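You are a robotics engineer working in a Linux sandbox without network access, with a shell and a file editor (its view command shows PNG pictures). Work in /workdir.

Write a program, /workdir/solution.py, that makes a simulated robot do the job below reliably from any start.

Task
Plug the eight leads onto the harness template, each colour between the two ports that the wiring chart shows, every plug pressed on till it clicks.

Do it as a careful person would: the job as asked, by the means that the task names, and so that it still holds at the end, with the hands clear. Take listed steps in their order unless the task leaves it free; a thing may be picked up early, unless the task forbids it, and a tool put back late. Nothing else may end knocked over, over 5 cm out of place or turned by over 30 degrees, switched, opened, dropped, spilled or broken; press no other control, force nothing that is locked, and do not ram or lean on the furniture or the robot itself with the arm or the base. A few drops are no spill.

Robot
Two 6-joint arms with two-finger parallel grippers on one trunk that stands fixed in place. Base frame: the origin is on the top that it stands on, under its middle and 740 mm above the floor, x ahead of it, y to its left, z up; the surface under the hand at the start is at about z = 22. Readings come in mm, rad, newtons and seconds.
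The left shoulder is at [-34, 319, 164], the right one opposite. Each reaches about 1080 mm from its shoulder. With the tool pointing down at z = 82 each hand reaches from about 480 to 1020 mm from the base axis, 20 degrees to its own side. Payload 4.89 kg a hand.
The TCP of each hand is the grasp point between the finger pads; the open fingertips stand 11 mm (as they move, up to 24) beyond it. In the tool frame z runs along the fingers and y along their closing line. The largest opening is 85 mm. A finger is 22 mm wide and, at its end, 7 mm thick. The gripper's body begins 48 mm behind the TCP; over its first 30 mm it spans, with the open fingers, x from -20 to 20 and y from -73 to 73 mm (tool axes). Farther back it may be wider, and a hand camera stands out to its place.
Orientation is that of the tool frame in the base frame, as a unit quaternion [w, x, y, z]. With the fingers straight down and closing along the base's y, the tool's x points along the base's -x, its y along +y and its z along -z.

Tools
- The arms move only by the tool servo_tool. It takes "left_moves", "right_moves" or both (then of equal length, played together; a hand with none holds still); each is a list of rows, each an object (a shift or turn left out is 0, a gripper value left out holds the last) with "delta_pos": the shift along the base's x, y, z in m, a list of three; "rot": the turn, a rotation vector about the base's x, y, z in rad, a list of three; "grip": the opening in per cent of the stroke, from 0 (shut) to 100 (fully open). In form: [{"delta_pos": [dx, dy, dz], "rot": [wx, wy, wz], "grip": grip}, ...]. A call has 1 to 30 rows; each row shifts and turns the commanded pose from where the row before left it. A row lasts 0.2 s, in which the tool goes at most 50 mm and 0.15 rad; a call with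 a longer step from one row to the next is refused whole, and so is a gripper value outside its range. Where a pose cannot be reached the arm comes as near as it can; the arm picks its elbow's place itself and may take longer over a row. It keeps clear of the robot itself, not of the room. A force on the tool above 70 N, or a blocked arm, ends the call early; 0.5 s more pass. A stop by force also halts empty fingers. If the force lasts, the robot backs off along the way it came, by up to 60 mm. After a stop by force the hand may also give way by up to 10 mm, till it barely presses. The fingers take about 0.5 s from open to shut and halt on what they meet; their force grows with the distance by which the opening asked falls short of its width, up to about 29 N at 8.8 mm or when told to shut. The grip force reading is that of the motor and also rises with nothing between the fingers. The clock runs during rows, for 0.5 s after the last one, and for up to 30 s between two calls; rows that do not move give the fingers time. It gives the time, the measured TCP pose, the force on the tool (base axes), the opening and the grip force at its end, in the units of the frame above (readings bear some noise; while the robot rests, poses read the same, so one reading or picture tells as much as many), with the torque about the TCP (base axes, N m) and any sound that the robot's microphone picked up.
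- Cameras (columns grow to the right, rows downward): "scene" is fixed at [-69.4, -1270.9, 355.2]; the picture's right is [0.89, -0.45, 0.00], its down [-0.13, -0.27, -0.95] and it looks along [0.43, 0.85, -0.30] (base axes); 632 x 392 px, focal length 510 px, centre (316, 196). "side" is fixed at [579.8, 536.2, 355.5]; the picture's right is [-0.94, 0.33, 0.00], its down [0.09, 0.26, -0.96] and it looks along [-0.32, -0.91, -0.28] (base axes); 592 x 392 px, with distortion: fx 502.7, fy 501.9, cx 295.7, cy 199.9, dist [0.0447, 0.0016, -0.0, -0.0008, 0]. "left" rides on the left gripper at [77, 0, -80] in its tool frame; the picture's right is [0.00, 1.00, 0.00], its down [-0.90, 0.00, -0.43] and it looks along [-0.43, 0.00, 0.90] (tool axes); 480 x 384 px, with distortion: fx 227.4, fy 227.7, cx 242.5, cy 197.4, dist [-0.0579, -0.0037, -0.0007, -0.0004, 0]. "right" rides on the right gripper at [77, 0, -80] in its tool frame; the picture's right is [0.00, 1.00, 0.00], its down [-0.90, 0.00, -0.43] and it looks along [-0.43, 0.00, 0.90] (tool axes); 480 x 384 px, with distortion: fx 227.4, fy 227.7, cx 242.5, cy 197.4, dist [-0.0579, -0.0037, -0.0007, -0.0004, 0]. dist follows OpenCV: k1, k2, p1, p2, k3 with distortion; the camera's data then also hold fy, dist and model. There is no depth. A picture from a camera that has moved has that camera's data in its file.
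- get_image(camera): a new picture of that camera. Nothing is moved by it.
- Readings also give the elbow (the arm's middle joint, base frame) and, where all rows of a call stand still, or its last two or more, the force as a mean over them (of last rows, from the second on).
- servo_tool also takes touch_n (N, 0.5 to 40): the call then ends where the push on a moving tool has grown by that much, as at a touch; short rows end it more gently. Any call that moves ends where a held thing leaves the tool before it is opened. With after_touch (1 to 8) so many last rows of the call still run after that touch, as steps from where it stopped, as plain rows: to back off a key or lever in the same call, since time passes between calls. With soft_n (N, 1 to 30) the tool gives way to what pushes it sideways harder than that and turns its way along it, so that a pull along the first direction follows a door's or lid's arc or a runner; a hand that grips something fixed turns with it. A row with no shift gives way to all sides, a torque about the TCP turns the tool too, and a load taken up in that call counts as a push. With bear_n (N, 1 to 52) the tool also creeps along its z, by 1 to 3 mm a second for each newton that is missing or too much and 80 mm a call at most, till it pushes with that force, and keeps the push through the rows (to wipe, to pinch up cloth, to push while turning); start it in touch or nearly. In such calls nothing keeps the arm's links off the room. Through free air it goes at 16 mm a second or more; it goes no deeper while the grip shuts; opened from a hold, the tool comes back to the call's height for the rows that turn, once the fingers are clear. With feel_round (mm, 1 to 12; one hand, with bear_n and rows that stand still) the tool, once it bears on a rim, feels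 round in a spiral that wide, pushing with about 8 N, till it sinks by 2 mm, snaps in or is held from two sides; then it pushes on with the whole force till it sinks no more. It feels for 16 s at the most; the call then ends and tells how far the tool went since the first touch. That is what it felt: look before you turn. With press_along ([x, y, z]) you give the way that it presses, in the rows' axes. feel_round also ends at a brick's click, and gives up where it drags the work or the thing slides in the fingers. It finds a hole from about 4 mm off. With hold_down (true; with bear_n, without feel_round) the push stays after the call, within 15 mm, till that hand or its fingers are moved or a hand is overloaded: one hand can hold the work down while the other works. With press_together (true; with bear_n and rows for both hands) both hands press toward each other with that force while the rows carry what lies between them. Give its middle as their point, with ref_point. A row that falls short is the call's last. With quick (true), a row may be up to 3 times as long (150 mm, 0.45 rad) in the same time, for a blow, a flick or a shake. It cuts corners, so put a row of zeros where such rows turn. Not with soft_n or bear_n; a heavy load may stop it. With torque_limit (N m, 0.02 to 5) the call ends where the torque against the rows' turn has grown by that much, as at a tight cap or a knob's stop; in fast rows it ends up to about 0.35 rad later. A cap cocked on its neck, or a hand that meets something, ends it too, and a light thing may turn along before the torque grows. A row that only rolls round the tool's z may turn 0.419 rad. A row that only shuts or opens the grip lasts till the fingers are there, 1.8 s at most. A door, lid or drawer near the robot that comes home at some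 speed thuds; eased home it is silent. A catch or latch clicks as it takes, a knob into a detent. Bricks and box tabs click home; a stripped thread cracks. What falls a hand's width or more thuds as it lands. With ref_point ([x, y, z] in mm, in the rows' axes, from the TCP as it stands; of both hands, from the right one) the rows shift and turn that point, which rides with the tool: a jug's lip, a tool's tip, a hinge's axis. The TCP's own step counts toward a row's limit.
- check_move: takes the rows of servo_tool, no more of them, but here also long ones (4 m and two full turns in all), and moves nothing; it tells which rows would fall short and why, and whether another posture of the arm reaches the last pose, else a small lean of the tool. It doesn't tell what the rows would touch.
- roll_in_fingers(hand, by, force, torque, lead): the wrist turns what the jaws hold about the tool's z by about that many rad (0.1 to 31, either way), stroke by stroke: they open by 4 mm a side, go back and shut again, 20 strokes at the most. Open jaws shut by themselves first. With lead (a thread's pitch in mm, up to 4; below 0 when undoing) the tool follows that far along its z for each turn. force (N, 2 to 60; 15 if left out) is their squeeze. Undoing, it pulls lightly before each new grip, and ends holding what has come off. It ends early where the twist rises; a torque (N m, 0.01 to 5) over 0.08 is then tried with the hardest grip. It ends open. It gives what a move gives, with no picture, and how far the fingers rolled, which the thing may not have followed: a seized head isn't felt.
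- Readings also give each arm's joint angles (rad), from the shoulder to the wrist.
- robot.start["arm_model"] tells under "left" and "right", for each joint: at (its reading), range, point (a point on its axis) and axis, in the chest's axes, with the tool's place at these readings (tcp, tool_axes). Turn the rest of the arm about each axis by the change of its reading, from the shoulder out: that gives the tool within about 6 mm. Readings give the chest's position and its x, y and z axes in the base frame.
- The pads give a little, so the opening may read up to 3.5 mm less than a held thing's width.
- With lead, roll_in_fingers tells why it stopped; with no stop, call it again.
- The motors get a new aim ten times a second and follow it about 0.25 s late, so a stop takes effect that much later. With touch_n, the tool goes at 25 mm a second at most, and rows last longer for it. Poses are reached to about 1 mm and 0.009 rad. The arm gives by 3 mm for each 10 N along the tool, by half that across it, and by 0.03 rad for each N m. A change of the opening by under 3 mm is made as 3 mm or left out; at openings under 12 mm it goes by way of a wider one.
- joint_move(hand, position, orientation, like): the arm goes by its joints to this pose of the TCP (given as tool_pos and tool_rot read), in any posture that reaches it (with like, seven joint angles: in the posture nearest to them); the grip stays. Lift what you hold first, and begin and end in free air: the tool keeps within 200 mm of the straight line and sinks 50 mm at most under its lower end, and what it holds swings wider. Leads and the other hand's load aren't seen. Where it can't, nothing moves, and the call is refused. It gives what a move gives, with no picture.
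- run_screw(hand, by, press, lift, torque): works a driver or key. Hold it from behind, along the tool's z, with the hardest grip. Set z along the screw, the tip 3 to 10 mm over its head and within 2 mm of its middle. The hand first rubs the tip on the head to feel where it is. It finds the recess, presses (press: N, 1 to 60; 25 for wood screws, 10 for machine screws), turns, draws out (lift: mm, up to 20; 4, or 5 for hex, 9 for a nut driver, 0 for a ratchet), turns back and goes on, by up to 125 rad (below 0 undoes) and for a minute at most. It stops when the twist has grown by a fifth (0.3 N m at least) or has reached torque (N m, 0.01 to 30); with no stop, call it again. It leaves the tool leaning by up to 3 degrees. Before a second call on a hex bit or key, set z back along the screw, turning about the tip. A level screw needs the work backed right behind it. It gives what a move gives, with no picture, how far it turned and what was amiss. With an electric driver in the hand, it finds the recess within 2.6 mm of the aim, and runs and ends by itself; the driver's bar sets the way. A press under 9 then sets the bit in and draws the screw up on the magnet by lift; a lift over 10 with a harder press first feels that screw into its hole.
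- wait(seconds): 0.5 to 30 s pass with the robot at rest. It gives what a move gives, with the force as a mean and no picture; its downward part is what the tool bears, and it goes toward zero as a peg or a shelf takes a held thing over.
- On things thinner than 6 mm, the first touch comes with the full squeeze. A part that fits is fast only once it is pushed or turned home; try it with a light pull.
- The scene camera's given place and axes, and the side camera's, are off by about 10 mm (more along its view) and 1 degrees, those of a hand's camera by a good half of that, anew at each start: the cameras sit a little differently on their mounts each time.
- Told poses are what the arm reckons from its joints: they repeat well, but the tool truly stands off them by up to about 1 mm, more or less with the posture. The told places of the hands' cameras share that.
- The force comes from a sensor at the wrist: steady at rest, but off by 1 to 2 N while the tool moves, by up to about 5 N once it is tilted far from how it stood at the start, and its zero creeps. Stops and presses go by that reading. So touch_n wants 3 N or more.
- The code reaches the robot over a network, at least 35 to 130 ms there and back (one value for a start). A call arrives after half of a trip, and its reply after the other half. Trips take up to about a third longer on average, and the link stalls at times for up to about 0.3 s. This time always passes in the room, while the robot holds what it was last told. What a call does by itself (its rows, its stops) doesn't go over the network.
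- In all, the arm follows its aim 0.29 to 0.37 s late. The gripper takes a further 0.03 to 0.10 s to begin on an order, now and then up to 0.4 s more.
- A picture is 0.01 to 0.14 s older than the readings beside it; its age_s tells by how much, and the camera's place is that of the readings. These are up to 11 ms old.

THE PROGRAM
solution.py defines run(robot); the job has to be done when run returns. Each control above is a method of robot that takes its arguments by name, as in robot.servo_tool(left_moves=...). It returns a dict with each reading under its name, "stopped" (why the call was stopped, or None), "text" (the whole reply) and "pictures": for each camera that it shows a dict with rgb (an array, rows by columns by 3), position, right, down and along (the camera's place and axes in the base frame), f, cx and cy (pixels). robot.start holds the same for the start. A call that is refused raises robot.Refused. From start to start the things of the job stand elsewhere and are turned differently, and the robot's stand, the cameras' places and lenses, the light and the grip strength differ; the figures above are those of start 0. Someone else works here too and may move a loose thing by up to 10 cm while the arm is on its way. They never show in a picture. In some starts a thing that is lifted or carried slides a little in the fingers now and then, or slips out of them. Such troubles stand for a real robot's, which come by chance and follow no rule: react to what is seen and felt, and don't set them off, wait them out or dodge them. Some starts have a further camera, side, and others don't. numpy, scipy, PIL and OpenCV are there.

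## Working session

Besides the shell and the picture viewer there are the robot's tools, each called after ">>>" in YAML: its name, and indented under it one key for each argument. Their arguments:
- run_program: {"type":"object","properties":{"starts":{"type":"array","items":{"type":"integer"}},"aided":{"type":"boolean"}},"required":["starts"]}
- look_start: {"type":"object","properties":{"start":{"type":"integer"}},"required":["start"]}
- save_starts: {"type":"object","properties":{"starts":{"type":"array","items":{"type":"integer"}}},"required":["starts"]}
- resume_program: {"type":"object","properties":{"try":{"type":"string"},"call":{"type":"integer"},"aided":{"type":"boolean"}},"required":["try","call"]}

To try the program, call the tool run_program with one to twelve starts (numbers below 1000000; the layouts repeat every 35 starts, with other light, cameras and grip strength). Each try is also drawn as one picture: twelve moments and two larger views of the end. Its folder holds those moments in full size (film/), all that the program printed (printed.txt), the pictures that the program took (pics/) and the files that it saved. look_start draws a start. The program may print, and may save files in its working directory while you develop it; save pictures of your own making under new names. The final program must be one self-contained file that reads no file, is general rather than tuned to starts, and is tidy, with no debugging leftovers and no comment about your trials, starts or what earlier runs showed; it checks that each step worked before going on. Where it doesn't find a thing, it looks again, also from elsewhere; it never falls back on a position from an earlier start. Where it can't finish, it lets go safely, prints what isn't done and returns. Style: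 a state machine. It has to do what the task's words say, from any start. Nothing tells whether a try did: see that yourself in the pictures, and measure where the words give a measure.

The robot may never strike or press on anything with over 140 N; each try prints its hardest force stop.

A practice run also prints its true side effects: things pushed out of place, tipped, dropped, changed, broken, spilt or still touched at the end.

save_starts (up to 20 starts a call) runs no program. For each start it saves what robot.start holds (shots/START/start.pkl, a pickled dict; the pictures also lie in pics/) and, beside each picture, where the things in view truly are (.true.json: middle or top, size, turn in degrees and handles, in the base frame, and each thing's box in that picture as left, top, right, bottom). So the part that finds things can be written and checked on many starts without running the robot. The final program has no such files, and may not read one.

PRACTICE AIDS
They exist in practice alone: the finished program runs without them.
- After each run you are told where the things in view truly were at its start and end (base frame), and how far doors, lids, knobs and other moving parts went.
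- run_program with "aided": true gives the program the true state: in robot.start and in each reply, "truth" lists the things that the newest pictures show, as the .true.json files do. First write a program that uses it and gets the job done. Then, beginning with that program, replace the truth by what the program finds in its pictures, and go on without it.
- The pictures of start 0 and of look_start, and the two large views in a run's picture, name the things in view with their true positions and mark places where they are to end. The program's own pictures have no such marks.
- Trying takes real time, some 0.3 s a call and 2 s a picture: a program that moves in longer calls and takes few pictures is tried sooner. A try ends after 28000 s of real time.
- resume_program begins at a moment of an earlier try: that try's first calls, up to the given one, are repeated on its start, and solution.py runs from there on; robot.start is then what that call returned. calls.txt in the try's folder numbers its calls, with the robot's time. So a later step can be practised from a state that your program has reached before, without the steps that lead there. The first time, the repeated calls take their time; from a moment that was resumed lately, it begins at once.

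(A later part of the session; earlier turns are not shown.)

```bash
cd /workdir/dev; cat parts/p1_base.py parts/p2_colour.py
```

```text
"""Plugs the eight leads onto the harness template as the wiring chart shows.

Lengths are in mm, angles in degrees unless a name says otherwise, places in the base frame.
The right hand does the work and its camera the looking; the left hand keeps out of the way.
A pose is [x, y, z, yaw, pitch] of the point midway between the shut fingertips.
"""
import contextlib
import itertools
from dataclasses import dataclass, field
from enum import Enum, auto

import cv2
import numpy as np
from scipy.ndimage import gaussian_filter1d, map_coordinates
from scipy.optimize import brentq, least_squares, linear_sum_assignment
from scipy.spatial.transform import Rotation

# ---------------------------------------------------------------- the things

# Template, in its own frame: origin in the middle of its top, x toward the pickups.
PORTS = {
    "battery": (-96, -156), "jack": (-96, -72), "tone": (-96, 6),
    "volume out": (-96, 72), "volume t": (-96, 114), "volume in": (-96, 156),
    "preamp 9v": (-20, -156), "preamp out": (-20, -114), "preamp in": (-20, -72),
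    "switch out": (-20, 30), "switch b": (-20, 72), "switch m": (-20, 114), "switch n": (-20, 156),
    "bridge": (58, -122), "middle": (58, 0), "neck": (58, 122),
}
OUTLINE = (-131, 132, -186, 186)
PANELS = [(-124, -52, 50, 178), (-46, 26, 8, 178), (-46, 26, -178, -50)]
PARTS = [(-80, -52, -167, -109), (-80, -53, -86, -57), (-78, -54, -6, 18), (-78, -54, 66, 90),
         (7, 21, 40, 102), (7, 20, -172, -127),
         (87, 113, -164, -80), (87, 113, -42, 42), (87, 113, 80, 164)]
LEVER = (10, 18, 66, 76)
FOOT = (-106.0, -160.0, 0.0)   # the near one on the right; a cord may run behind it, under the template
BOARD_TOP, PARTS_TOP, LEVER_TOP = 22.0, 41.0, 52.0
DISC_RADIUS, DISC_TOP, PIN_TOP = 9.0, 26.0, 34.1

# Plug: heights count from its mouth; the cord leaves it sideways through a stub.
RADIUS, HEIGHT, COLLAR_RADIUS, COLLAR_HEIGHT = 8.0, 20.0, 7.0, 4.0
BODY_MIDDLE = (HEIGHT + COLLAR_HEIGHT) / 2
STUB_HEIGHT, STUB_RADIUS, STUB_REACH, CORD_RADIUS = 13.0, 2.3, 14.0, 1.3

# Lead: how much longer it is than its ports are apart, how far out its hanging end swings from the held one,
# how far that end is dragged to stand it up, and how far it is eased back once it has been pulled straight.
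SLACK, OVERHANG, DRAG, EASE = 108.0, 37.0, 30.0, 12.0

# Gripper.
TIP, STROKE, FINGER_HALF_WIDTH, FINGER_THICKNESS = 24.3, 85.0, 11.0, 7.0
UP = np.array([0.0, 0.0, 1.0])

RELEASE = 26.0                             # the opening that lets go of a plug
HOVER = 36.0                               # the height of a plug's mouth over its port before it goes on
STRETCH_HEIGHT = 42.0                      # and over the bench while its cord is pulled straight
ARCHES = 88.0                              # the height at which the fingers pass over the cords on the template
PUSH, HARDEST_PUSH = 32.0, 48.0            # N: on a plug in the fingers, and on its top
PATIENCE, ALL_PATIENCE = 16, 60            # the setbacks after which a lead is left, and the whole job
PARKED = np.array([400.0, 400.0, 380.0])   # where the left hand waits


# ---------------------------------------------------------------- geometry

def unit(v):
    return v / (np.linalg.norm(v, axis=-1, keepdims=True) + 1e-9)


def wrap(angle):
    return (angle + 180.0) % 360.0 - 180.0


def heading(v):
    return np.degrees(np.arctan2(v[..., 1], v[..., 0]))


def level(angle):
    """The horizontal unit vector with that heading."""
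    a = np.radians(angle)
    return np.stack([np.cos(a), np.sin(a), np.zeros_like(a)], -1)


def spin(angle):
    return Rotation.from_euler("z", angle, degrees=True).as_matrix()


def tool_axes(pose):
    """Columns x, y, z of the tool. With pitch above 0 the wrist leans toward the yaw's heading."""
    pose = np.asarray(pose, float)
    ahead, pitch = level(pose[..., 3]), np.radians(pose[..., 4:5])
    return np.stack([-ahead * np.cos(pitch) + UP * np.sin(pitch), np.cross(UP, ahead),
                     -ahead * np.sin(pitch) - UP * np.cos(pitch)], -1)


def shifted(pose, by):
    return np.r_[pose[:3] + by, pose[3:]]


def segment_distance(points, a, b):
    along = b - a
    share = np.clip(((points - a) * along).sum(-1) / ((along * along).sum(-1) + 1e-9), 0, 1)
    return np.linalg.norm(points - a - share[..., None] * along, axis=-1)


def ramp(value, low, high):
    return np.clip((value - low) / (high - low), 0, 1)


def disc(radius):
    r = int(np.ceil(radius))
    return (np.hypot(*np.mgrid[-r:r + 1, -r:r + 1]) <= radius + 0.01).astype(np.uint8)


class View:
    """A picture of the hand camera; mount is the camera's shift and turn from its told place."""

    def __init__(self, picture, mount=None):
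        self.picture, self.rgb = picture, picture["rgb"]
        u, _, vt = np.linalg.svd(np.array([picture[k] for k in ("right", "down", "along")], float).T)
        mount = np.zeros(6) if mount is None else mount
        self.eye = np.array(picture["position"], float) + u @ vt @ mount[:3]
        self.axes = u @ vt @ Rotation.from_rotvec(mount[3:]).as_matrix()
        self.focal = np.array([picture["f"], picture.get("fy", picture["f"])])
        self.centre = np.array([picture["cx"], picture["cy"]])
        self.lens = np.array(picture.get("dist", np.zeros(5)), float)

    def _bend(self, p):
        k1, k2, p1, p2, k3 = self.lens
        x, y = p[..., 0], p[..., 1]
        r2 = np.minimum(x * x + y * y, 3.0)
        gain = 1 + r2 * (k1 + r2 * (k2 + r2 * k3))
        return np.stack([x * gain + 2 * p1 * x * y + p2 * (r2 + 2 * x * x),
                         y * gain + 2 * p2 * x * y + p1 * (r2 + 2 * y * y)], -1)

    def project(self, points):
        c = (np.asarray(points, float) - self.eye) @ self.axes
        return self._bend(c[..., :2] / np.maximum(c[..., 2:], 1e-3)) * self.focal + self.centre

    def ray(self, pixels):
        bent = (np.asarray(pixels, float) - self.centre) / self.focal
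        p = bent
        for _ in range(10):
            p = p + bent - self._bend(p)
        return unit(np.concatenate([p, np.ones_like(p[..., :1])], -1) @ self.axes.T)

    def at_height(self, pixels, z):
        ray = self.ray(pixels)
        return self.eye + ray * (z - self.eye[2]) / ray[..., 2:]

    def sample(self, points, image=None):
        """The picture's values at a grid of points."""
        pixels = np.clip(self.project(points), -9, 999).astype(np.float32)
        image = self.rgb if image is None else image
        return cv2.remap(image, pixels[..., 0], pixels[..., 1], cv2.INTER_LINEAR)

    def shows(self, points):
        """Whether points fall in the part of the picture that the open fingers leave free."""
        column, row = np.moveaxis(self.project(points), -1, 0)
        height, width = self.rgb.shape[:2]
        free = (row < 212) | ((row < 340) & (abs(column - self.centre[0]) < 55))
        return free & (row > 2) & (row < height - 3) & (column > 2) & (column < width - 3)


# ---------------------------------------------------------------- colours

WOOD = np.array([150.0, 120.0, 92.0], np.float32)
# Where each lead's colour lies from the bench's own in the plane of chroma().
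HUES = {"red": (120, -110), "orange": (115, -20), "yellow": (115, 72), "green": (-118, 145),
        "blue": (-190, -32), "purple": (-80, -72)}
PLUG_HUES = {"red": 317, "orange": 350, "yellow": 35, "green": 131, "blue": 189, "purple": 210}
GREY = (-52, 0)
COLOURS = list(HUES) + ["white", "black"]
# By what share a cord of each colour changes the bench's red, green and blue.
CORD_TINTS = np.array([(1, -37, -32), (10, -14, -33), (25, 33, -22), (-34, -12, -20), (-38, -25, 27), (-19, -30, 20),
                       (25, 42, 70), (-40, -42, -40)], np.float32) / 100


def chroma(rgb):
    """Hue and saturation of a white-balanced image as a vector from the colour of wood."""
    rgb = rgb + WOOD * 0.05
    share = rgb / rgb.sum(-1, keepdims=True) - WOOD / WOOD.sum()
    return np.stack([(share[..., 0] - share[..., 2]) * 350, share[..., 1] * 600], -1)


def toward(tint, hue):
    """How far a tint goes toward a hue and how far it strays, as shares of that hue."""
    hue = np.array(hue, np.float32) / np.dot(hue, hue)
    return tint @ hue, abs(tint[..., 0] * hue[1] - tint[..., 1] * hue[0])


def likeness(rgb, ground, colour, close=False):
    """0 to 1 for each pixel: how much it looks like a lead of that colour on that ground."""
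    tint = chroma(rgb)
    if colour in HUES:
        along, astray = toward(tint, HUES[colour])
        along = along * ramp(astray - 0.15 * along, 0.25, 0.1)
        if not close:
            return ramp(along, 0.15, 0.6)
        brightness = np.clip(rgb.sum(-1) / ground.sum(-1), 0.75, 1.5)
        full = np.clip(np.percentile(along, 97), 0.6, 1.3)
        return ramp(np.minimum(along / full, 1 - (1 - along / full) * brightness), 0.2, 0.75)
    plain = ramp(np.linalg.norm(tint - np.array(GREY) * 0.6, axis=-1), 85, 55)
    if colour == "white":
        paler = (rgb[..., 2] / ground[..., 2] - 1) * ramp(toward(tint, GREY)[0], 0.0, 0.4) * plain
        full = np.clip(np.percentile(paler, 97), 0.4, 1.6) if close else 0.7
        return ramp(paler / full, 0.15, 0.8)
    darker = rgb[..., 0] / ground[..., 0]
    grey = ramp(toward(tint, GREY)[0], 0.3, 0.8) * ramp(darker, 1.0, 0.8)
    return np.maximum(ramp(darker, 0.72, 0.38), grey) * plain


def could_be(tone, colour):
    """Whether a white-balanced tone may be that of a plug of that colour."""
    tint = chroma(tone)
    if colour not in HUES:
        return np.linalg.norm(tint) < 78 and tint[0] < -15
    return colour == min(PLUG_HUES, key=lambda other: abs(wrap(PLUG_HUES[other] - heading(tint))))


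def cord_share(change, colour, others):
    """How much of a cord of that colour each pixel holds, where it may be mixed with one of the others."""
    own, shares, misfits = CORD_TINTS[COLOURS.index(colour)], [], []
    for other in others:
        pair = np.array([own, CORD_TINTS[COLOURS.index(other)]])
        second = np.maximum(change @ np.linalg.pinv(pair)[:, 1:], 0)
        first = np.maximum((change - second * pair[1]) @ own / (own @ own), 0)
        shares.append(first)
        misfits.append(np.linalg.norm(change - first[..., None] * own - second * pair[1], axis=-1) + 0.03 * first)
    return np.take_along_axis(np.array(shares), np.argmin(misfits, 0)[None], 0)[0]


def ground_of(rgb, span):
    """The image with everything narrower than about half the span (pixels) taken out."""
    step = max(int(span / 15), 1)
    small = np.clip(rgb[::step, ::step] * 0.7, 1, 255).astype(np.uint8)
    smooth = cv2.medianBlur(small, 15).astype(np.float32) / 0.7
    return cv2.resize(smooth, rgb.shape[1::-1], interpolation=cv2.INTER_LINEAR)


# ---------------------------------------------------------------- plugs in pictures

@dataclass
class Plug:
    """A plug's place: the middle of its body, and its axes (stub, sideways, mouth to top)."""
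    middle: np.ndarray
    axes: np.ndarray
    match: float = 1.0

    @property
    def stub(self):
        return self.axes[:, 0]

    @property
    def axis(self):
        return self.axes[:, 2]

    @property
    def tilt(self):
        return np.degrees(np.arccos(np.clip(self.axis[2], -1, 1)))

    def at(self, height):
        return self.middle + self.axis * (height - BODY_MIDDLE)


def plug_axes(stub, axis):
    side = unit(np.cross(axis, stub))
    return np.stack([np.cross(side, axis), side, axis], -1)


class Patch:
    """A view redrawn as if aimed straight at one point, for comparing it with a plug's outline."""
    STEP, HALF = 0.8, 26

    def __init__(self, view, balance, point, colour):
        self.eye, self.range = view.eye, np.linalg.norm(point - view.eye)
        self.along = unit(point - view.eye)
        right = unit(np.cross(view.axes[:, 1], self.along))
        self.across = np.stack([right, np.cross(self.along, right)], -1)
        wide = np.moveaxis(np.mgrid[-45:46, -45:46][::-1], 0, -1) * self.STEP
        points = point + wide @ self.across.T
        rgb = view.sample(points, view.rgb.astype(np.float32)) * balance
        rgb = cv2.GaussianBlur(rgb, (0, 0), 0.6)
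        ground = ground_of(rgb, 75)
        inner = (slice(45 - self.HALF, 46 + self.HALF),) * 2
        self.rgb, self.points, self.grid = rgb[inner], points[inner], wide[inner].astype(np.float32)
        body = likeness(rgb, ground, colour, close=True)[inner].astype(np.float32)
        self.body = cv2.morphologyEx(body, cv2.MORPH_CLOSE, disc(1.5))
        along, astray = toward(chroma(self.rgb), GREY)
        along -= np.clip(toward(chroma(ground[inner]), GREY)[0], 0, 0.5)
        shiny = ramp(self.rgb[..., 2] / ground[inner][..., 2], 1.0, 1.5)
        self.metal = np.maximum(ramp(along, 0.15, 0.6) * (colour != "black"), shiny)
        self.metal = (self.metal * ramp(astray, 0.6, 0.3) * (1 - self.body)).astype(np.float32)
        self.valid = view.shows(self.points)
        self.near = self.valid & (np.linalg.norm(self.grid, axis=-1) < 20.5)
        self.colour = colour

    def blob_ray(self, with_metal):
        """The ray through the plug-sized blob nearest to the patch's middle, or None."""
        solid = cv2.GaussianBlur((self.body + with_metal * self.metal) * self.valid, (0, 0), 1.0) > 0.45
        solid = cv2.morphologyEx(solid.astype(np.uint8), cv2.MORPH_CLOSE, disc(2))
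        count, _, stats, centres = cv2.connectedComponentsWithStats(
            cv2.morphologyEx(solid, cv2.MORPH_OPEN, disc(5)))
        centres = [(centres[i] - self.HALF) * self.STEP for i in range(1, count)
                   if stats[i, cv2.CC_STAT_AREA] * self.STEP ** 2 < 620]
        if not centres:
            return None
        return unit(self.along * self.range + self.across @ min(centres, key=np.linalg.norm))

    def _flat(self, points):
        scale = self.range / ((points - self.eye) @ self.along)[:, None]
        return ((points - self.eye) @ self.across * scale).astype(np.float32), scale.astype(np.float32)

    def _cylinder(self, grid, start, end, radius):
        """Distance of the grid's points from the outlines of cylinders."""
        (a, scale_a), (b, scale_b) = self._flat(start), self._flat(end)
        length = np.linalg.norm(b - a, axis=1, keepdims=True) + 1e-6
        way = (b - a + 1e-6) / np.linalg.norm(b - a + 1e-6, axis=1, keepdims=True)
        normal = way[:, ::-1] * np.float32([-1, 1])
        s = way @ grid.T - (way * a).sum(1, keepdims=True)
        t = abs(normal @ grid.T - (normal * a).sum(1, keepdims=True))
        width = radius * (scale_a + (scale_b - scale_a) * np.clip(s / length, 0, 1))
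        distance = np.maximum(t - width, np.maximum(-s, s - length))
        for centre, offset, r in ((start, s, radius * scale_a), (end, s - length, radius * scale_b)):
            facing = abs((unit(end - start) * unit(centre - self.eye)).sum(1, keepdims=True))
            minor = r * np.maximum(facing, 0.08).astype(np.float32)
            p, q = offset / minor, t / r
            g = np.sqrt(p * p + q * q) + 1e-6
            rim = (g - 1) * g / (np.sqrt((p / minor) ** 2 + (q / r) ** 2) + 1e-7)
            distance = np.minimum(distance, np.maximum(rim, t - r))
        return distance

    def outline(self, middles, axes, swell, keep):
        """What share of each kept pixel plugs' coloured parts, their collars and their lit parts would cover."""
        grid, stub, axis = self.grid[keep], axes[:, :, 0], axes[:, :, 2]
        mouth = middles - axis * BODY_MIDDLE
        shoulder, root, top = (mouth + axis * height for height in (COLLAR_HEIGHT, STUB_HEIGHT, HEIGHT))

        def cover(*cylinder):
            return np.clip(0.5 + (np.float32(swell)[:, None] - self._cylinder(grid, *cylinder)) / 2.0, 0, 1)
        body, collar = cover(shoulder, top, RADIUS), cover(mouth, shoulder, COLLAR_RADIUS)
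        neck = np.maximum(cover(root, root + stub * STUB_REACH, STUB_RADIUS),
                          cover(root, root + stub * (STUB_REACH + 4), CORD_RADIUS))
        coloured = lit = np.maximum(body, neck)
        if self.colour == "white":
            ridge, upright = 4 * unit(UP - axis * axis[:, 2:]), ramp(axis[:, 2:], 0.5, 0.8)
            lit = (upright * cover(top - axis * 0.2, top, RADIUS)
                   + ramp(abs(axis[:, 2:]), 0.8, 0.5) * cover(shoulder + axis + ridge, top - axis + ridge, 4.5))
            lit = np.maximum(lit, 0.6 * neck * (1 - body))
        mouth_first = ((axis * unit(middles - self.eye)).sum(1) > 0)[:, None]
        in_front = np.where(mouth_first, 1 - collar, 1)
        return coloured * in_front, np.where(mouth_first, collar, collar * (1 - coloured)), lit * in_front

    def misfit(self, middles, axes, swell, sparse=False):
        keep = self.near & (np.indices(self.near.shape) % 2 == 0).all(0) if sparse else self.near
        coloured, collar, lit = self.outline(middles, axes, swell, keep)
        body, metal = self.body[keep], self.metal[keep]
        shaded = (coloured - lit) * (0.15 + 0.6 * body)
        if self.colour not in HUES:
            lit = lit + shaded + collar * (0.15 + 0.5 * body)
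        return np.concatenate([lit - body, 0.6 * (0.6 * collar - metal) * (1 - (shaded > 0) * coloured)], 1)


def lowest_point(middles, axes):
    rise = axes[..., 2, 2]
    lean = np.sqrt(np.maximum(1 - rise * rise, 0) + 1e-4)
    body = -abs(rise) * (HEIGHT - BODY_MIDDLE) - lean * RADIUS
    stub = axes[..., 2, 0] * STUB_REACH + rise * (STUB_HEIGHT - BODY_MIDDLE) - CORD_RADIUS
    return middles[..., 2] + np.min([body, stub, -rise * BODY_MIDDLE - lean * COLLAR_RADIUS], 0)


def descend(residuals, start, steps, rounds=14):
    """Damped least squares for a function that takes many guesses at once; gives (cost, guess)."""
    x, damping = np.array(start, float), 0.05
    cost = np.inf
    for _ in range(rounds):
        r = residuals(np.vstack([x, x + np.diag(steps)])).astype(float)
        slope = r[1:] - r[0]
        normal = slope @ slope.T
        tries = [x - steps * np.linalg.solve(normal + (d * np.diag(normal).mean() + 1e-9) * np.eye(len(x)),
                                             slope @ r[0]) * gain
                 for d, gain in ((damping * 0.1, 2.0), (damping * 0.1, 1.0), (damping, 1.0), (damping * 20, 1.0))]
        costs = (residuals(np.array(tries)).astype(float) ** 2).sum(1)
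        cost = r[0] @ r[0]
        if costs.min() > cost - 0.02:
            break
        x, cost = tries[costs.argmin()], costs.min()
    return cost, x


def fit_plug(views, balance, guess, colour, with_metal):
    """The plug on the bench that best explains the views near a guessed place, or None."""
    for _ in range(2):
        patches = [Patch(v, balance, guess, colour) for v in views]
        rays = [(p.eye, p.blob_ray(with_metal)) for p in patches]
        rays = [(eye, np.eye(3) - np.outer(r, r)) for eye, r in rays if r is not None]
        if len(rays) < 2:
            return None
        guess = np.linalg.solve(sum(m for _, m in rays) + 0.003 * np.eye(3),
                                sum(m @ eye for eye, m in rays) + 0.003 * guess)
    patches = [Patch(v, balance, guess, colour) for v in views]
    tones = np.vstack([p.rgb[p.valid & (p.body > 0.5) & (np.linalg.norm(p.grid, axis=-1) < 10)] for p in patches])
    if not len(tones) or colour != "black" and not could_be(np.median(tones, 0), colour):
        return None
    turns = level(np.arange(0, 360, 15.0))
    families = [[plug_axes(t, UP) for t in turns], [plug_axes(t, -UP) for t in turns],
                [plug_axes(np.cross(UP, t) * np.cos(r) + UP * np.sin(r), t)
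                 for t in turns for r in np.radians([-15, 40, 90, 140, 195])]]
    results = []
    for family, keep in zip(families, (1, 1, 4)):
        family = np.array(family)
        middles, swell = np.tile(guess, (len(family), 1)), np.zeros(len(family))
        costs = sum((p.misfit(middles, family, swell, True) ** 2).sum(1) for p in patches)
        seeds = []
        for axes in family[np.argsort(costs)]:
            if len(seeds) < keep and all(np.trace(axes.T @ s) < 2.0 for s in seeds):
                seeds.append(axes)
        if keep > 1:
            seeds.append(seeds[0] * [1, -1, -1])
        for seed in seeds:
            def residuals(x, seed=seed):
                axes = Rotation.from_rotvec(x[:, 3:6]).as_matrix() @ seed
                rest = lowest_point(x[:, :3], axes)
                askew = axes[:, 2:, 2] * axes[:, :2, 2]
                priors = np.column_stack([x[:, 6] * 2, 3 * np.minimum(rest, 0) + 7 * np.tanh(np.maximum(rest, 0) / 4),
                                          7 * askew / np.hypot(0.1, np.linalg.norm(askew, axis=1, keepdims=True))])
                return np.hstack([p.misfit(x[:, :3], axes, x[:, 6]) for p in patches] + [priors])
            cost, x = descend(residuals, np.r_[guess, np.zeros(4)], np.r_[[0.2] * 3, [0.025] * 3, 0.1])
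            results.append((cost, Plug(x[:3], Rotation.from_rotvec(x[3:6]).as_matrix() @ seed)))
    cost, plug = min(results, key=lambda r: r[0])
    blank = sum((p.body ** 2 + (0.6 * p.metal) ** 2)[p.near].sum() for p in patches)
    plug.match = 1 - cost / (blank + 1e-6)
    plug.results, plug.patches = results, patches  #D
    return plug
```

```bash
cd /workdir/dev; cat parts/p3_board.py parts/p4_arm.py
```

```text
# ---------------------------------------------------------------- the template in pictures

def on_board(board, points):
    """Points of the template's frame in the base frame; board is [x, y, z, yaw]."""
    return np.asarray(points, float) @ spin(board[3]).T + board[:3]


def box_grid(box, step):
    """Level points all over a box (x from, x to, y from, y to), rows along x."""
    x, y = np.meshgrid(np.arange(box[0], box[1], step), np.arange(box[2], box[3], step), indexing="ij")
    return np.stack([x, y, np.zeros_like(x)], -1).astype(float)


def in_box(points, box):
    x, y = points[..., 0], points[..., 1]
    return (x >= box[0]) & (x <= box[1]) & (y >= box[2]) & (y <= box[3])


def spot_board(view):
    """The template's rough place from its pattern of green panels, or None."""
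    step = 4.0
    grid = box_grid((0, 760, -900, 150), step) + UP * BOARD_TOP
    rgb = view.sample(grid).astype(np.float32)
    green = np.where(rgb[..., 1] > rgb[..., 0] * 1.25, 1.0, -0.5) * view.shows(grid)
    around, best = box_grid((-220, 221, -220, 221), step), (0.0, None)
    for yaw in np.arange(-45, 46, 2.0):
        local = around @ spin(yaw)
        pattern = np.any([in_box(local, p) for p in PANELS], 0) * 1.5 - in_box(local, OUTLINE) * 0.5
        score = cv2.filter2D(green, -1, pattern, borderType=cv2.BORDER_CONSTANT) / (pattern > 0).sum()
        if score.max() > best[0]:
            best = score.max(), np.r_[grid[np.unravel_index(score.argmax(), score.shape)], yaw]
    return best[1] if best[0] > 0.6 else None


def board_edges():
    """Points on the edges of the panels and port discs, their outward normals, and which are discs."""
    rows = []
    for x0, x1, y0, y1 in PANELS:
        for s in np.linspace(0.08, 0.92, 14):
            x, y = x0 + (x1 - x0) * s, y0 + (y1 - y0) * s
            rows += [(x, y0, 0, 0, -1, 0), (x, y1, 0, 0, 1, 0), (x0, y, 0, -1, 0, 0), (x1, y, 0, 1, 0, 0)]
    for port in PORTS.values():
        for out in level(np.arange(0, 360, 18.0)):
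            rows.append(np.r_[port + out[:2] * DISC_RADIUS, DISC_TOP - BOARD_TOP, out])
    rows = np.array(rows, float)
    return rows[:, :3], rows[:, 3:], rows[:, 2] > 0


EDGE_POINTS, EDGE_NORMALS, EDGE_ON_DISC = board_edges()


def find_edges(view, board, reach, usable):
    """Where the picture has the template's edges, searched that many mm to both sides."""
    points, normals = on_board(board, EDGE_POINTS), EDGE_NORMALS @ spin(board[3]).T
    pixels = view.project(points)
    across = unit(view.project(points + 0.5 * np.cross(normals, UP)) - pixels)[:, ::-1] * [1, -1]
    scale = 2 * ((view.project(points + 0.5 * normals) - pixels) * across).sum(1)
    across *= np.sign(scale)[:, None]
    offsets = np.linspace(-1, 1, 41) * (np.maximum(reach * abs(scale), 2) + 2)[:, None]
    line = np.moveaxis(pixels[:, None] + offsets[..., None] * across[:, None], -1, 0)[::-1]
    red, blue = (map_coordinates(view.rgb[..., c].astype(float), line, order=1) for c in (0, 2))
    spacing = offsets[:, 1] - offsets[:, 0]
    slope = gaussian_filter1d(np.where(EDGE_ON_DISC[:, None], -blue, red), 2, axis=1, order=1) / spacing[:, None]
    each, peak = np.arange(len(points)), slope[:, 4:-4].argmax(1) + 4
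    before, here, after = (slope[each, peak + k] for k in (-1, 0, 1))
    found = offsets[each, peak] + spacing * 0.5 * (before - after) / np.minimum(before - 2 * here + after, -1e-6)
    facing = ((points - view.eye) * normals).sum(1)
    good = (here > 6) & (peak > 4) & (peak < 36) & view.shows(points) & usable
    good &= ((points - view.eye) @ view.axes[:, 2] > 30)
    good &= ~EDGE_ON_DISC | ((facing > -10) & (facing < 0.45 * (view.eye[2] - DISC_TOP)))
    return good, (pixels + found[:, None] * across)[good], across[good]


def fit_board(pictures, unpack, start, prior, reaches, usable=True):
    """Fits numbers that unpack to (board, mount) to the template's edges; gives them and the share that fit."""
    x = np.array(start, float)
    for reach in reaches:
        board, mount = unpack(x)
        edges = [find_edges(View(p, mount), board, reach, usable) for p in pictures]

        def residuals(x):
            board, mount = unpack(x)
            points = on_board(board, EDGE_POINTS)
            return np.concatenate([((View(p, mount).project(points[good]) - pixels) * across).sum(1)
                                   for p, (good, pixels, across) in zip(pictures, edges)] + [prior(x)])
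        result = least_squares(residuals, x, loss="soft_l1" if reach > 4 else "cauchy", f_scale=0.4,
                               x_scale="jac", max_nfev=25)
        x = result.x
    in_view = sum((View(p, mount).shows(on_board(board, EDGE_POINTS)) & usable).sum() for p in pictures)
    return x, (abs(result.fun) < 0.5).sum() / max(in_view, 50)


def newly_coloured(now, before, colour):
    """0 to 1 for each pixel: how much it looks like a lead of that colour that the empty template lacked."""
    tint, changed = chroma(now), ramp(np.linalg.norm(np.log((now + 12) / (before + 12)), axis=-1), 0.15, 0.35)
    if colour == "green":
        was_green = likeness(before, before, colour)
        return changed * likeness(now, now, colour) * np.maximum(1 - was_green, now[..., 1] > 1.12 * before[..., 1])
    if colour in HUES:
        return changed * likeness(now, now, colour)
    grey = ramp(np.linalg.norm(tint - np.array(GREY), axis=-1), 50, 30)
    return changed * grey * (ramp(now[..., 1], 90, 130) if colour == "white" else ramp(now[..., 1], 125, 95))


def find_stray(views, references, balance, board, colour, seated):
    """(likelihood, place) of a plug of that colour on the template, leaving out those seated at the given places."""
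    box = np.array(OUTLINE) + [-10, 10, -10, 10]
    best = 0.0, None
    for height in np.arange(8, 30, 4.0):
        grid = on_board(board, box_grid(box, 1.5) + UP * height)
        votes, shown = [], []
        for view, reference in zip(views, references):
            now, before = (cv2.GaussianBlur(v.sample(grid) * balance, (0, 0), 0.7) for v in (view, reference))
            vote = newly_coloured(now, before, colour).astype(np.float32)
            vote = cv2.morphologyEx(cv2.morphologyEx(vote, cv2.MORPH_CLOSE, disc(1)), cv2.MORPH_OPEN, disc(2))
            free = view.shows(grid)
            for foot in seated:
                ends = view.at_height(view.project(foot + np.outer((0, HEIGHT), UP)), grid[0, 0, 2])
                free &= segment_distance(grid, *ends) > RADIUS + 1
            votes.append(cv2.GaussianBlur(vote * free, (0, 0), 2.5))
            shown.append(cv2.GaussianBlur(free.astype(np.float32), (0, 0), 2.5))
        score = np.sum(votes, 0) / (np.sum(shown, 0) + 0.4)
        if score.max() > best[0]:
            best = score.max(), grid[np.unravel_index(score.argmax(), score.shape)]
    return best


# ---------------------------------------------------------------- the chart in pictures

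# The chart leans on a stand and draws the ports as the template has them. Its place is [x, y, yaw] of its foot.
CHART_SLOPE, CHART_MIDDLE, CHART_STRETCH = 60.0, 142.5, 1.04
CHART_HALF_WIDTH, CHART_LENGTH, CHART_DEPTH = 204.0, 308.0, 190.0


def chart_axes(yaw):
    """Up the chart's face, across it, and out of it."""
    ahead, slope = level(np.asarray(yaw, float)), np.radians(CHART_SLOPE)
    return (ahead * np.cos(slope) + UP * np.sin(slope), np.cross(UP, ahead),
            UP * np.cos(slope) - ahead * np.sin(slope))


def chart_dots(charts):
    up, across, _ = (a[:, None] for a in chart_axes(charts[:, 2]))
    ports = np.array(list(PORTS.values()), float)
    return (charts * [1, 1, 0])[:, None] + (ports[:, :1] + CHART_MIDDLE) * up + ports[:, 1:] * CHART_STRETCH * across


def read_chart(views, balance, near):
    """The chart's place and the two ports of each colour, or None if they cannot be read for sure."""
    images = [cv2.GaussianBlur(v.rgb * balance, (0, 0), 1.0) for v in views]
    marks = []
    for rgb in images:
        ink = np.max([likeness(rgb, rgb, c) for c in HUES], 0).astype(np.float32)
        marks.append(cv2.GaussianBlur(cv2.morphologyEx(ink, cv2.MORPH_OPEN, disc(3.5)), (0, 0), 2.5))
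    chart = np.array(near, float)
    for step, count in ((np.array([5, 5, 2.0]), 16), (np.array([1, 1, 0.4]), 6)):
        charts = chart + np.mgrid[(slice(-count, count + 1),) * 3].reshape(3, -1).T * step
        dots = chart_dots(charts).reshape(-1, len(PORTS) * (2 * count + 1), 3)
        score = sum(v.sample(dots, mark) * v.shows(dots) for v, mark in zip(views, marks))
        chart = charts[score.reshape(len(charts), -1).sum(1).argmax()]
    dots = chart_dots(chart[None])
    seen = np.array([v.shows(dots)[0] for v in views])
    if not seen.any(0).all():
        return None
    tones = np.array([v.sample(dots, rgb)[0] for v, rgb in zip(views, images)])
    tones = (tones * seen[..., None]).sum(0) / seen.sum(0)[:, None]
    paper = np.tile(np.percentile(tones.max(1), 75) * WOOD / WOOD[0], (len(tones), 1))
    fits = np.array([likeness(tones, paper, c) for c in COLOURS for _ in range(2)])
    slots, ports = linear_sum_assignment(-fits)
    if fits[slots, ports].min() < 0.3:
        return None
    names = np.array(list(PORTS))[ports].reshape(-1, 2)
    return chart, {colour: tuple(map(str, pair)) for colour, pair in zip(COLOURS, names)}


def chart_solid(chart):
    """The chart with its stand as (outward normal, offset) of bounding planes."""
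    up, across, out = chart_axes(chart[2])
    foot, ahead = chart * [1, 1, 0], level(chart[2])
    return [(out, out @ foot), (across, across @ foot + CHART_HALF_WIDTH), (-across, CHART_HALF_WIDTH - across @ foot),
            (UP, up[2] * CHART_LENGTH), (-ahead, -ahead @ foot)]


# ---------------------------------------------------------------- the arm and the room

UPPER_ARM, FOREARM, WRIST_SIDE, WRIST_LINK, WRIST_BACK = 425.0, 392.0, 133.5, 100.0, 242.0
CAMERA = np.array([77.0, 0.0, -80.0 - TIP])
# The mast on the trunk and the parked left arm, as rods: one end, the other end, the distance to keep.
TRUNK = [((-15, 0, 0), (-150, 0, 900), 54), ((106, 290, 0), (-85, 220, 540), 135)]


def hand_points(opening):
    """Points over the hand's surface, in tool axes from the fingertips."""
    inner = opening / 2
    outer = inner + FINGER_THICKNESS
    rings = [(0, 11, inner), (0, 11, outer), (-5, 9, outer + 6), (-15, 10, outer + 6), (-28, 11, outer + 6),
             (-38, 12, outer + 12), (-52, 18, max(outer + 26, 48)), (-72, 20, 64 + opening / 9),
             (-100, 22, 64 + opening / 9)]
    points = [(x * half, side * y, z) for z, half, y in rings for side in (-1, 1) for x in (-1, -0.5, 0, 0.5, 1)]
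    points += [(x * 21, y, -72) for x in (-1, 1) for y in (-35, 0, 35)]
    points += [(*(out[:2] * r), z) for z, r in ((-100, 36), (-140, 48), (-190, 42), (-235, 46))
               for out in level(np.arange(0, 360, 45.0))]
    points += [(-60, y, z) for y in (-16, -5, 5, 16) for z in (-104, -119, -135, -150)]
    points += [CAMERA + (x, y, z) for x, z in ((-13, -4), (15, 9), (26, -16), (0, -28)) for y in (-16, 16)]
    return np.array(points, float)


class Arm:
    """Joint angles of the right arm at poses, and how far it then stays from itself."""

    def __init__(self, start):
        model = start["arm_model"]["right"]
        self.shoulder = np.array(start["chest position"], float) + model["point"][0]
        self.limits = np.array(model["range"], float)[[0, 1, 3, 4, 5, 6]]

    def bearing(self, point):
        """The yaw at which the last joint is about in the middle of its range."""
        away = point[..., :2] - self.shoulder[:2]
        side = WRIST_SIDE / np.maximum(np.linalg.norm(away, axis=-1), 240)
        return heading(away) - np.degrees(np.arcsin(side))

    def solve(self, poses):
        """Gives the joints' least margin (rad), the least margin to the arm itself, and the wrist's balls."""
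        axes, tips = tool_axes(poses), poses[:, :3] - self.shoulder
        tool_x, tool_y, tool_z = np.moveaxis(axes, -1, 0)
        wrist = tips - (WRIST_BACK + TIP) * tool_z
        radius = np.linalg.norm(wrist[:, :2], axis=1)
        first = np.radians(heading(wrist)) - np.arcsin(WRIST_SIDE / np.maximum(radius, WRIST_SIDE))
        out = level(np.degrees(first))
        side = np.cross(UP, out)
        link = unit(np.cross(tool_z, side))
        knuckle = wrist - WRIST_LINK * link
        x, z = (knuckle * out).sum(1), knuckle[:, 2]
        bend = np.clip((x * x + z * z - UPPER_ARM ** 2 - FOREARM ** 2) / (2 * UPPER_ARM * FOREARM), -1, 1)
        third = np.arccos(bend)
        second = np.pi / 2 - np.arctan2(z, x) - np.arctan2(FOREARM * np.sin(third), UPPER_ARM + FOREARM * bend)
        fourth = np.arctan2(link[:, 2], (link * out).sum(1)) + second + third
        fifth = np.arccos(np.clip((tool_z * side).sum(1), -1, 1))
        nominal = np.degrees(first) - poses[:, 3]
        sixth = np.degrees(np.arctan2((link * tool_y).sum(1), -(link * tool_x).sum(1)))
        joints = np.stack([first, second, third, fourth, fifth, np.radians(nominal + wrap(sixth - nominal))], 1)
        slack = np.minimum(joints - self.limits[:, 0], self.limits[:, 1] - joints).min(1)
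        slack = np.minimum(slack, np.minimum(np.sin(fifth) - 0.4, (radius - 165) / 100))

        joint = 138 * side
        elbow = joint + UPPER_ARM * (out * np.sin(second)[:, None] + UP * np.cos(second)[:, None])
        local = np.array([(0, s * y, z) for s in (-1, 1) for y, z in ((48, -24), (60, -59), (60, -89))]
                         + [(82, 0, -115), (0, 0, -114), (0, 0, -170), (0, 0, -229)], float)
        balls = np.stack([knuckle, knuckle - 60 * side, knuckle - 127 * side], 1)
        parts = np.concatenate([tips[:, None] + local @ np.swapaxes(axes, 1, 2), balls], 1)
        sizes = np.array([42] * 6 + [42, 85, 85, 85] + [90] * 3)
        gaps = [segment_distance(parts, a[:, None], b[:, None]) - sizes - r for a, b, r in (
            (0 * joint - UP * self.shoulder[2], 0 * joint, 62), (0 * joint, joint, 60), (joint, elbow, 55))]
        gaps.append(segment_distance(parts[:, :10], (elbow - 131 * side)[:, None], balls[:, 2:]) - sizes[:10] - 34)
        balls = np.concatenate([wrist[:, None], balls], 1)
        rods = [(joint, elbow, 50), (elbow + 9 * side, elbow - 111 * side, 55), (elbow - 131 * side, balls[:, 3], 38),
                (balls[:, 1], balls[:, 3], 40), (wrist, tips - 60 * tool_z, 45)]
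        for a, b, size in rods:
            points = np.linspace(a, b, 8, axis=1) + self.shoulder
            gaps += [segment_distance(points, np.array(foot), np.array(top)) - size - r for foot, top, r in TRUNK]
        return slack, np.hstack(gaps).min(1), balls + self.shoulder


class Room:
    """What stands on the bench, as maps of the distance to things of a few heights."""
    BOX, STEP = (-60, 800, -1000, 320), 1.5

    def __init__(self):
        self.grid = box_grid(self.BOX, self.STEP)
        self.layers, self.planes = {}, []

    def cells(self, points):
        index = np.rint((points[..., :2] - (self.BOX[0], self.BOX[2])) / self.STEP).astype(int)
        return tuple(np.clip(index[..., k], 0, self.grid.shape[k] - 1) for k in (0, 1))

    def distances(self, mask):
        cells = np.minimum(cv2.distanceTransform((~mask).astype(np.uint8), cv2.DIST_L2, 5), 400)
        return (cells - 0.5) * self.STEP

    def put(self, name, top, mask):
        self.layers[name] = top, self.distances(mask)

    def put_posts(self, name, top, radius, places):
        mask = np.zeros(self.grid.shape[:2], bool)
        if len(places):
            mask[self.cells(np.array(places))] = True
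        self.layers[name] = top, self.distances(mask) + self.STEP / 2 - radius

    def put_board(self, board):
        local = (self.grid - board[:3]) @ spin(board[3])
        self.put("board", BOARD_TOP, in_box(local, OUTLINE))
        self.put("parts", PARTS_TOP, np.any([in_box(local, p) for p in PARTS], 0))
        self.put("lever", LEVER_TOP, in_box(local, LEVER))

    def beside(self, name, points):
        """Level distance of points from the things of one map."""
        return self.layers[name][1][self.cells(points)]

    def gap(self, points, skip=()):
        """Distance of points from the nearest thing; below 0 inside one. The bench itself is left out."""
        cells, gap = self.cells(points), np.full(points.shape[:-1], 300.0)
        for name, (top, layer) in self.layers.items():
            if name not in skip:
                beside, above = layer[cells], points[..., 2] - top
                gap = np.minimum(gap, np.where((beside > 0) & (above > 0), np.hypot(beside, above),
                                               np.maximum(beside, above)))
        for solid in self.planes:
            gap = np.minimum(gap, np.max([points @ normal - offset for normal, offset in solid], 0))
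        return gap


class Stuck(Exception):
    """A step did not go as planned; the state machine looks again and goes on."""


class Hand:
    """Moves the right hand along ways that are checked against the arm and the room."""

    def __init__(self, robot):
        self.robot, self.reply = robot, robot.start
        self.arm, self.room = Arm(robot.start), Room()
        self.mount, self.opening = np.zeros(6), STROKE
        self.clicks = self.pops = 0
        self.arches = 0.0   # how high the cords of seated plugs may stand over the template
        self.pose = np.zeros(5)
        self.pose[3] = self.arm.bearing(np.array(self.reply["right_tool_pos"], float))
        self.follow()

    def measured(self):
        w, x, y, z = self.reply["right_tool_rot"]
        axes = Rotation.from_quat([x, y, z, w]).as_matrix()
        return np.array(self.reply["right_tool_pos"], float) + TIP * axes[:, 2], axes

    def follow(self):
        """Takes the measured pose for the commanded one, as the robot does after a stop."""
        tip, self.axes = self.measured()
        yaw = self.pose[3] + wrap(heading(self.axes[:, 1]) - 90 - self.pose[3])
        self.pose = np.r_[tip, yaw, np.degrees(np.arctan2(self.axes[2, 0], -self.axes[2, 2]))]

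    @property
    def force(self):
        return np.array(self.reply.get("right_mean force", self.reply["right_contact_force"]), float)

    @property
    def width(self):
        return self.reply["right_opening"]

    def nearest_turn(self, place, yaw):
        """That yaw as the last joint can take it at that place."""
        middle = self.arm.bearing(place)
        return middle + wrap(yaw - middle)

    def margin(self, poses, opening, skip=()):
        """The room (mm) left around the hand and arm at each pose; below 0 the pose is not to be taken."""
        poses = np.atleast_2d(poses)
        slack, own, balls = self.arm.solve(poses)
        local = hand_points(opening)
        points = poses[:, None, :3] + local @ np.swapaxes(tool_axes(poses), 1, 2)
        allowance = np.clip(-local[:, 2] * 0.06 - 1, 0, 8)
        bench = np.where(local[:, 2] < -20, points[..., 2], 300 * points[..., 2])
        gap = np.minimum(self.room.gap(points, skip), bench) - allowance
        wrist = np.minimum(self.room.gap(balls, skip), balls[..., 2]) - 68
        return np.min([gap.min(1), wrist.min(1), own, (slack - 0.06) * 100], 0)

    def leeway(self, poses, force):
        """The room (mm) that the arm has from itself when it pushes down from these poses with that force."""
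        slack, own, _ = self.arm.solve(np.array(poses) - [0, 0, 0.33 * force + 4, 0, 0])
        return np.minimum(own, (slack - 0.06) * 100)

    def steps(self, way, speed=240.0, rate=40.0):
        """The poses of the rows that follow a way at that many mm/s and degrees/s."""
        poses = []
        for a, b in zip(way, way[1:]):
            angle = np.hypot(*(b - a)[3:])
            travel = np.linalg.norm((b - a)[:3]) + np.radians(angle) * TIP
            poses += list(np.linspace(a, b, int(max(travel / speed, angle / rate) / 0.2) + 2)[1:])
        return np.array(poses)

    def listen(self, reply):
        sounds = " ".join(line for line in reply["text"].splitlines() if "heard" in line)
        self.clicks += sounds.count("snap")
        self.pops += sounds.count("pop")
        return reply

    def send(self, rows, **options):
        self.reply = self.listen(self.robot.servo_tool(right_moves=rows, **options))
        if self.reply["stopped"] or "bear_n" in options:
            self.follow()
        return self.reply["stopped"]

    def move(self, *way, speed=240.0, rate=40.0, opening=None, rest=0, **options):
        """Follows the way unchecked. Only a touch that was asked for may stop it; tells whether one did."""
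        poses = self.steps([self.pose] + [np.array(p, float) for p in way], speed, rate)
        # The force reading shifts as the tool turns, so a call that feels for a touch turns by little.
        turned = np.cumsum(np.hypot(*np.diff(np.vstack([self.pose, poses]), axis=0)[:, 3:].T)) * ("touch_n" in options)
        parts = [part for run in np.split(poses, np.flatnonzero(np.diff(turned // 35)) + 1)
                 for part in np.array_split(run, -(-len(run) // 26))]
        for part in parts:
            rows = []
            for pose in part:
                axes = tool_axes(pose)
                shift = pose[:3] - self.pose[:3] - TIP * (axes - self.axes)[:, 2]
                rows.append({"delta_pos": list(shift / 1000),
                             "rot": list(Rotation.from_matrix(axes @ self.axes.T).as_rotvec())})
                self.pose, self.axes = pose, axes
            if opening is not None:
                rows[0]["grip"], self.opening, opening = 100 * opening / STROKE, opening, None
            stopped = self.send(rows + [{}] * rest * (part is parts[-1]), **options)
            if stopped and "as much as was asked" in stopped:
                return True
            if stopped:
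                raise Stuck(stopped)
        tip, axes = self.measured()
        off = np.linalg.norm(tip - self.pose[:3]) + 50 * np.linalg.norm(axes - self.axes)
        if rest or off > 25:
            self.follow()
        if off > 25:
            raise Stuck("the arm fell short")
        return False

    def grip(self, opening):
        self.opening = min(opening, STROKE)
        self.send([{"grip": 100 * self.opening / STROKE}])

    def shut(self, gently):
        """Shuts the fingers; gently, it goes by small steps, in case they meet something that stands fast."""
        openings = [*np.arange(self.opening - 3.5, RADIUS, -3.5)] * int(gently) + [0.0]
        self.opening = 0.0
        self.send([{"grip": 100 * opening / STROKE} for opening in openings])

    def look(self):
        return View(self.listen(self.robot.get_image(camera="right"))["pictures"]["right"], self.mount)

    def route(self, goal, opening, lowest=70.0, over_board=0.0):
        """The shortest clear way to a pose by up, across and down, by way of one more pose if need be."""
        here, ways = self.pose, [[]]
        middle = (here + goal) / 2
        outward = unit((middle[:3] - self.arm.shoulder) * [1, 1, 0])
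        for height in (lowest, lowest + 30, lowest + 80, lowest + 150):
            a, b = (np.r_[p[:2], max(p[2], height), p[3:]] for p in (here, goal))
            ways.append([a, b])
            for out, pitch in itertools.product((0, 40, 90, 160, -60), (middle[4], 0, 25)):
                via = np.r_[(a + b)[:3] / 2 + out * outward, middle[3], pitch]
                ways += [[a, via, b], [a, np.r_[via[:3], a[3], pitch], np.r_[via[:3], b[3], pitch], b]]
        for out, pitch in itertools.product((40, 90, 160), (0, 25)):
            a, b = (np.r_[p[:3] + out * unit((p[:3] - self.arm.shoulder) * [1, 1, 0]), p[3:]] for p in (here, goal))
            a[2], b[2] = max(a[2], lowest), max(b[2], lowest)
            ways.append([a, np.r_[a[:4], pitch], np.r_[b[:4], pitch], b])
        ways = [(self.steps([here] + way + [goal], 60, 25), way) for way in ways]
        ends = self.margin([here, goal], opening)
        for poses, way in sorted(ways, key=lambda pair: len(pair[0]) + 5 * self.among_cords(pair[0])):
            near = [np.linalg.norm(poses[:, :3] - p[:3], axis=1) + np.hypot(*(poses - p)[:, 3:].T) for p in (here, goal)]
            need = np.minimum(5, np.minimum(ends[0] - 1 + near[0] / 12, ends[1] - 1 + near[1] / 12))
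            if over_board and (poses[self.room.beside("board", poses) < 0, 2] < over_board).any():
                continue
            if (self.margin(poses, opening) >= need).all():
                return [p for p, before in zip(way + [goal], [here] + way) if abs(p - before).max() > 1e-6] or [goal]
        raise Stuck("no clear way")

    def among_cords(self, poses):
        """How deep a way goes among the cords on the template, but for where it begins and ends."""
        if not self.arches:
            return 0.0
        ends = np.min([p[2] - 10 + 2 * np.linalg.norm((poses - p)[:, :2], axis=1) for p in (self.pose, poses[-1])], 0)
        return max(((np.minimum(ends, self.arches) - poses[:, 2]) * (self.room.beside("board", poses) < 45)).max(), 0)

    def travel(self, goal, opening=None, lowest=70.0, **options):
        width = max(self.width, opening or 0)
        return self.move(*self.route(np.array(goal, float), width, lowest), opening=opening, **options)
```

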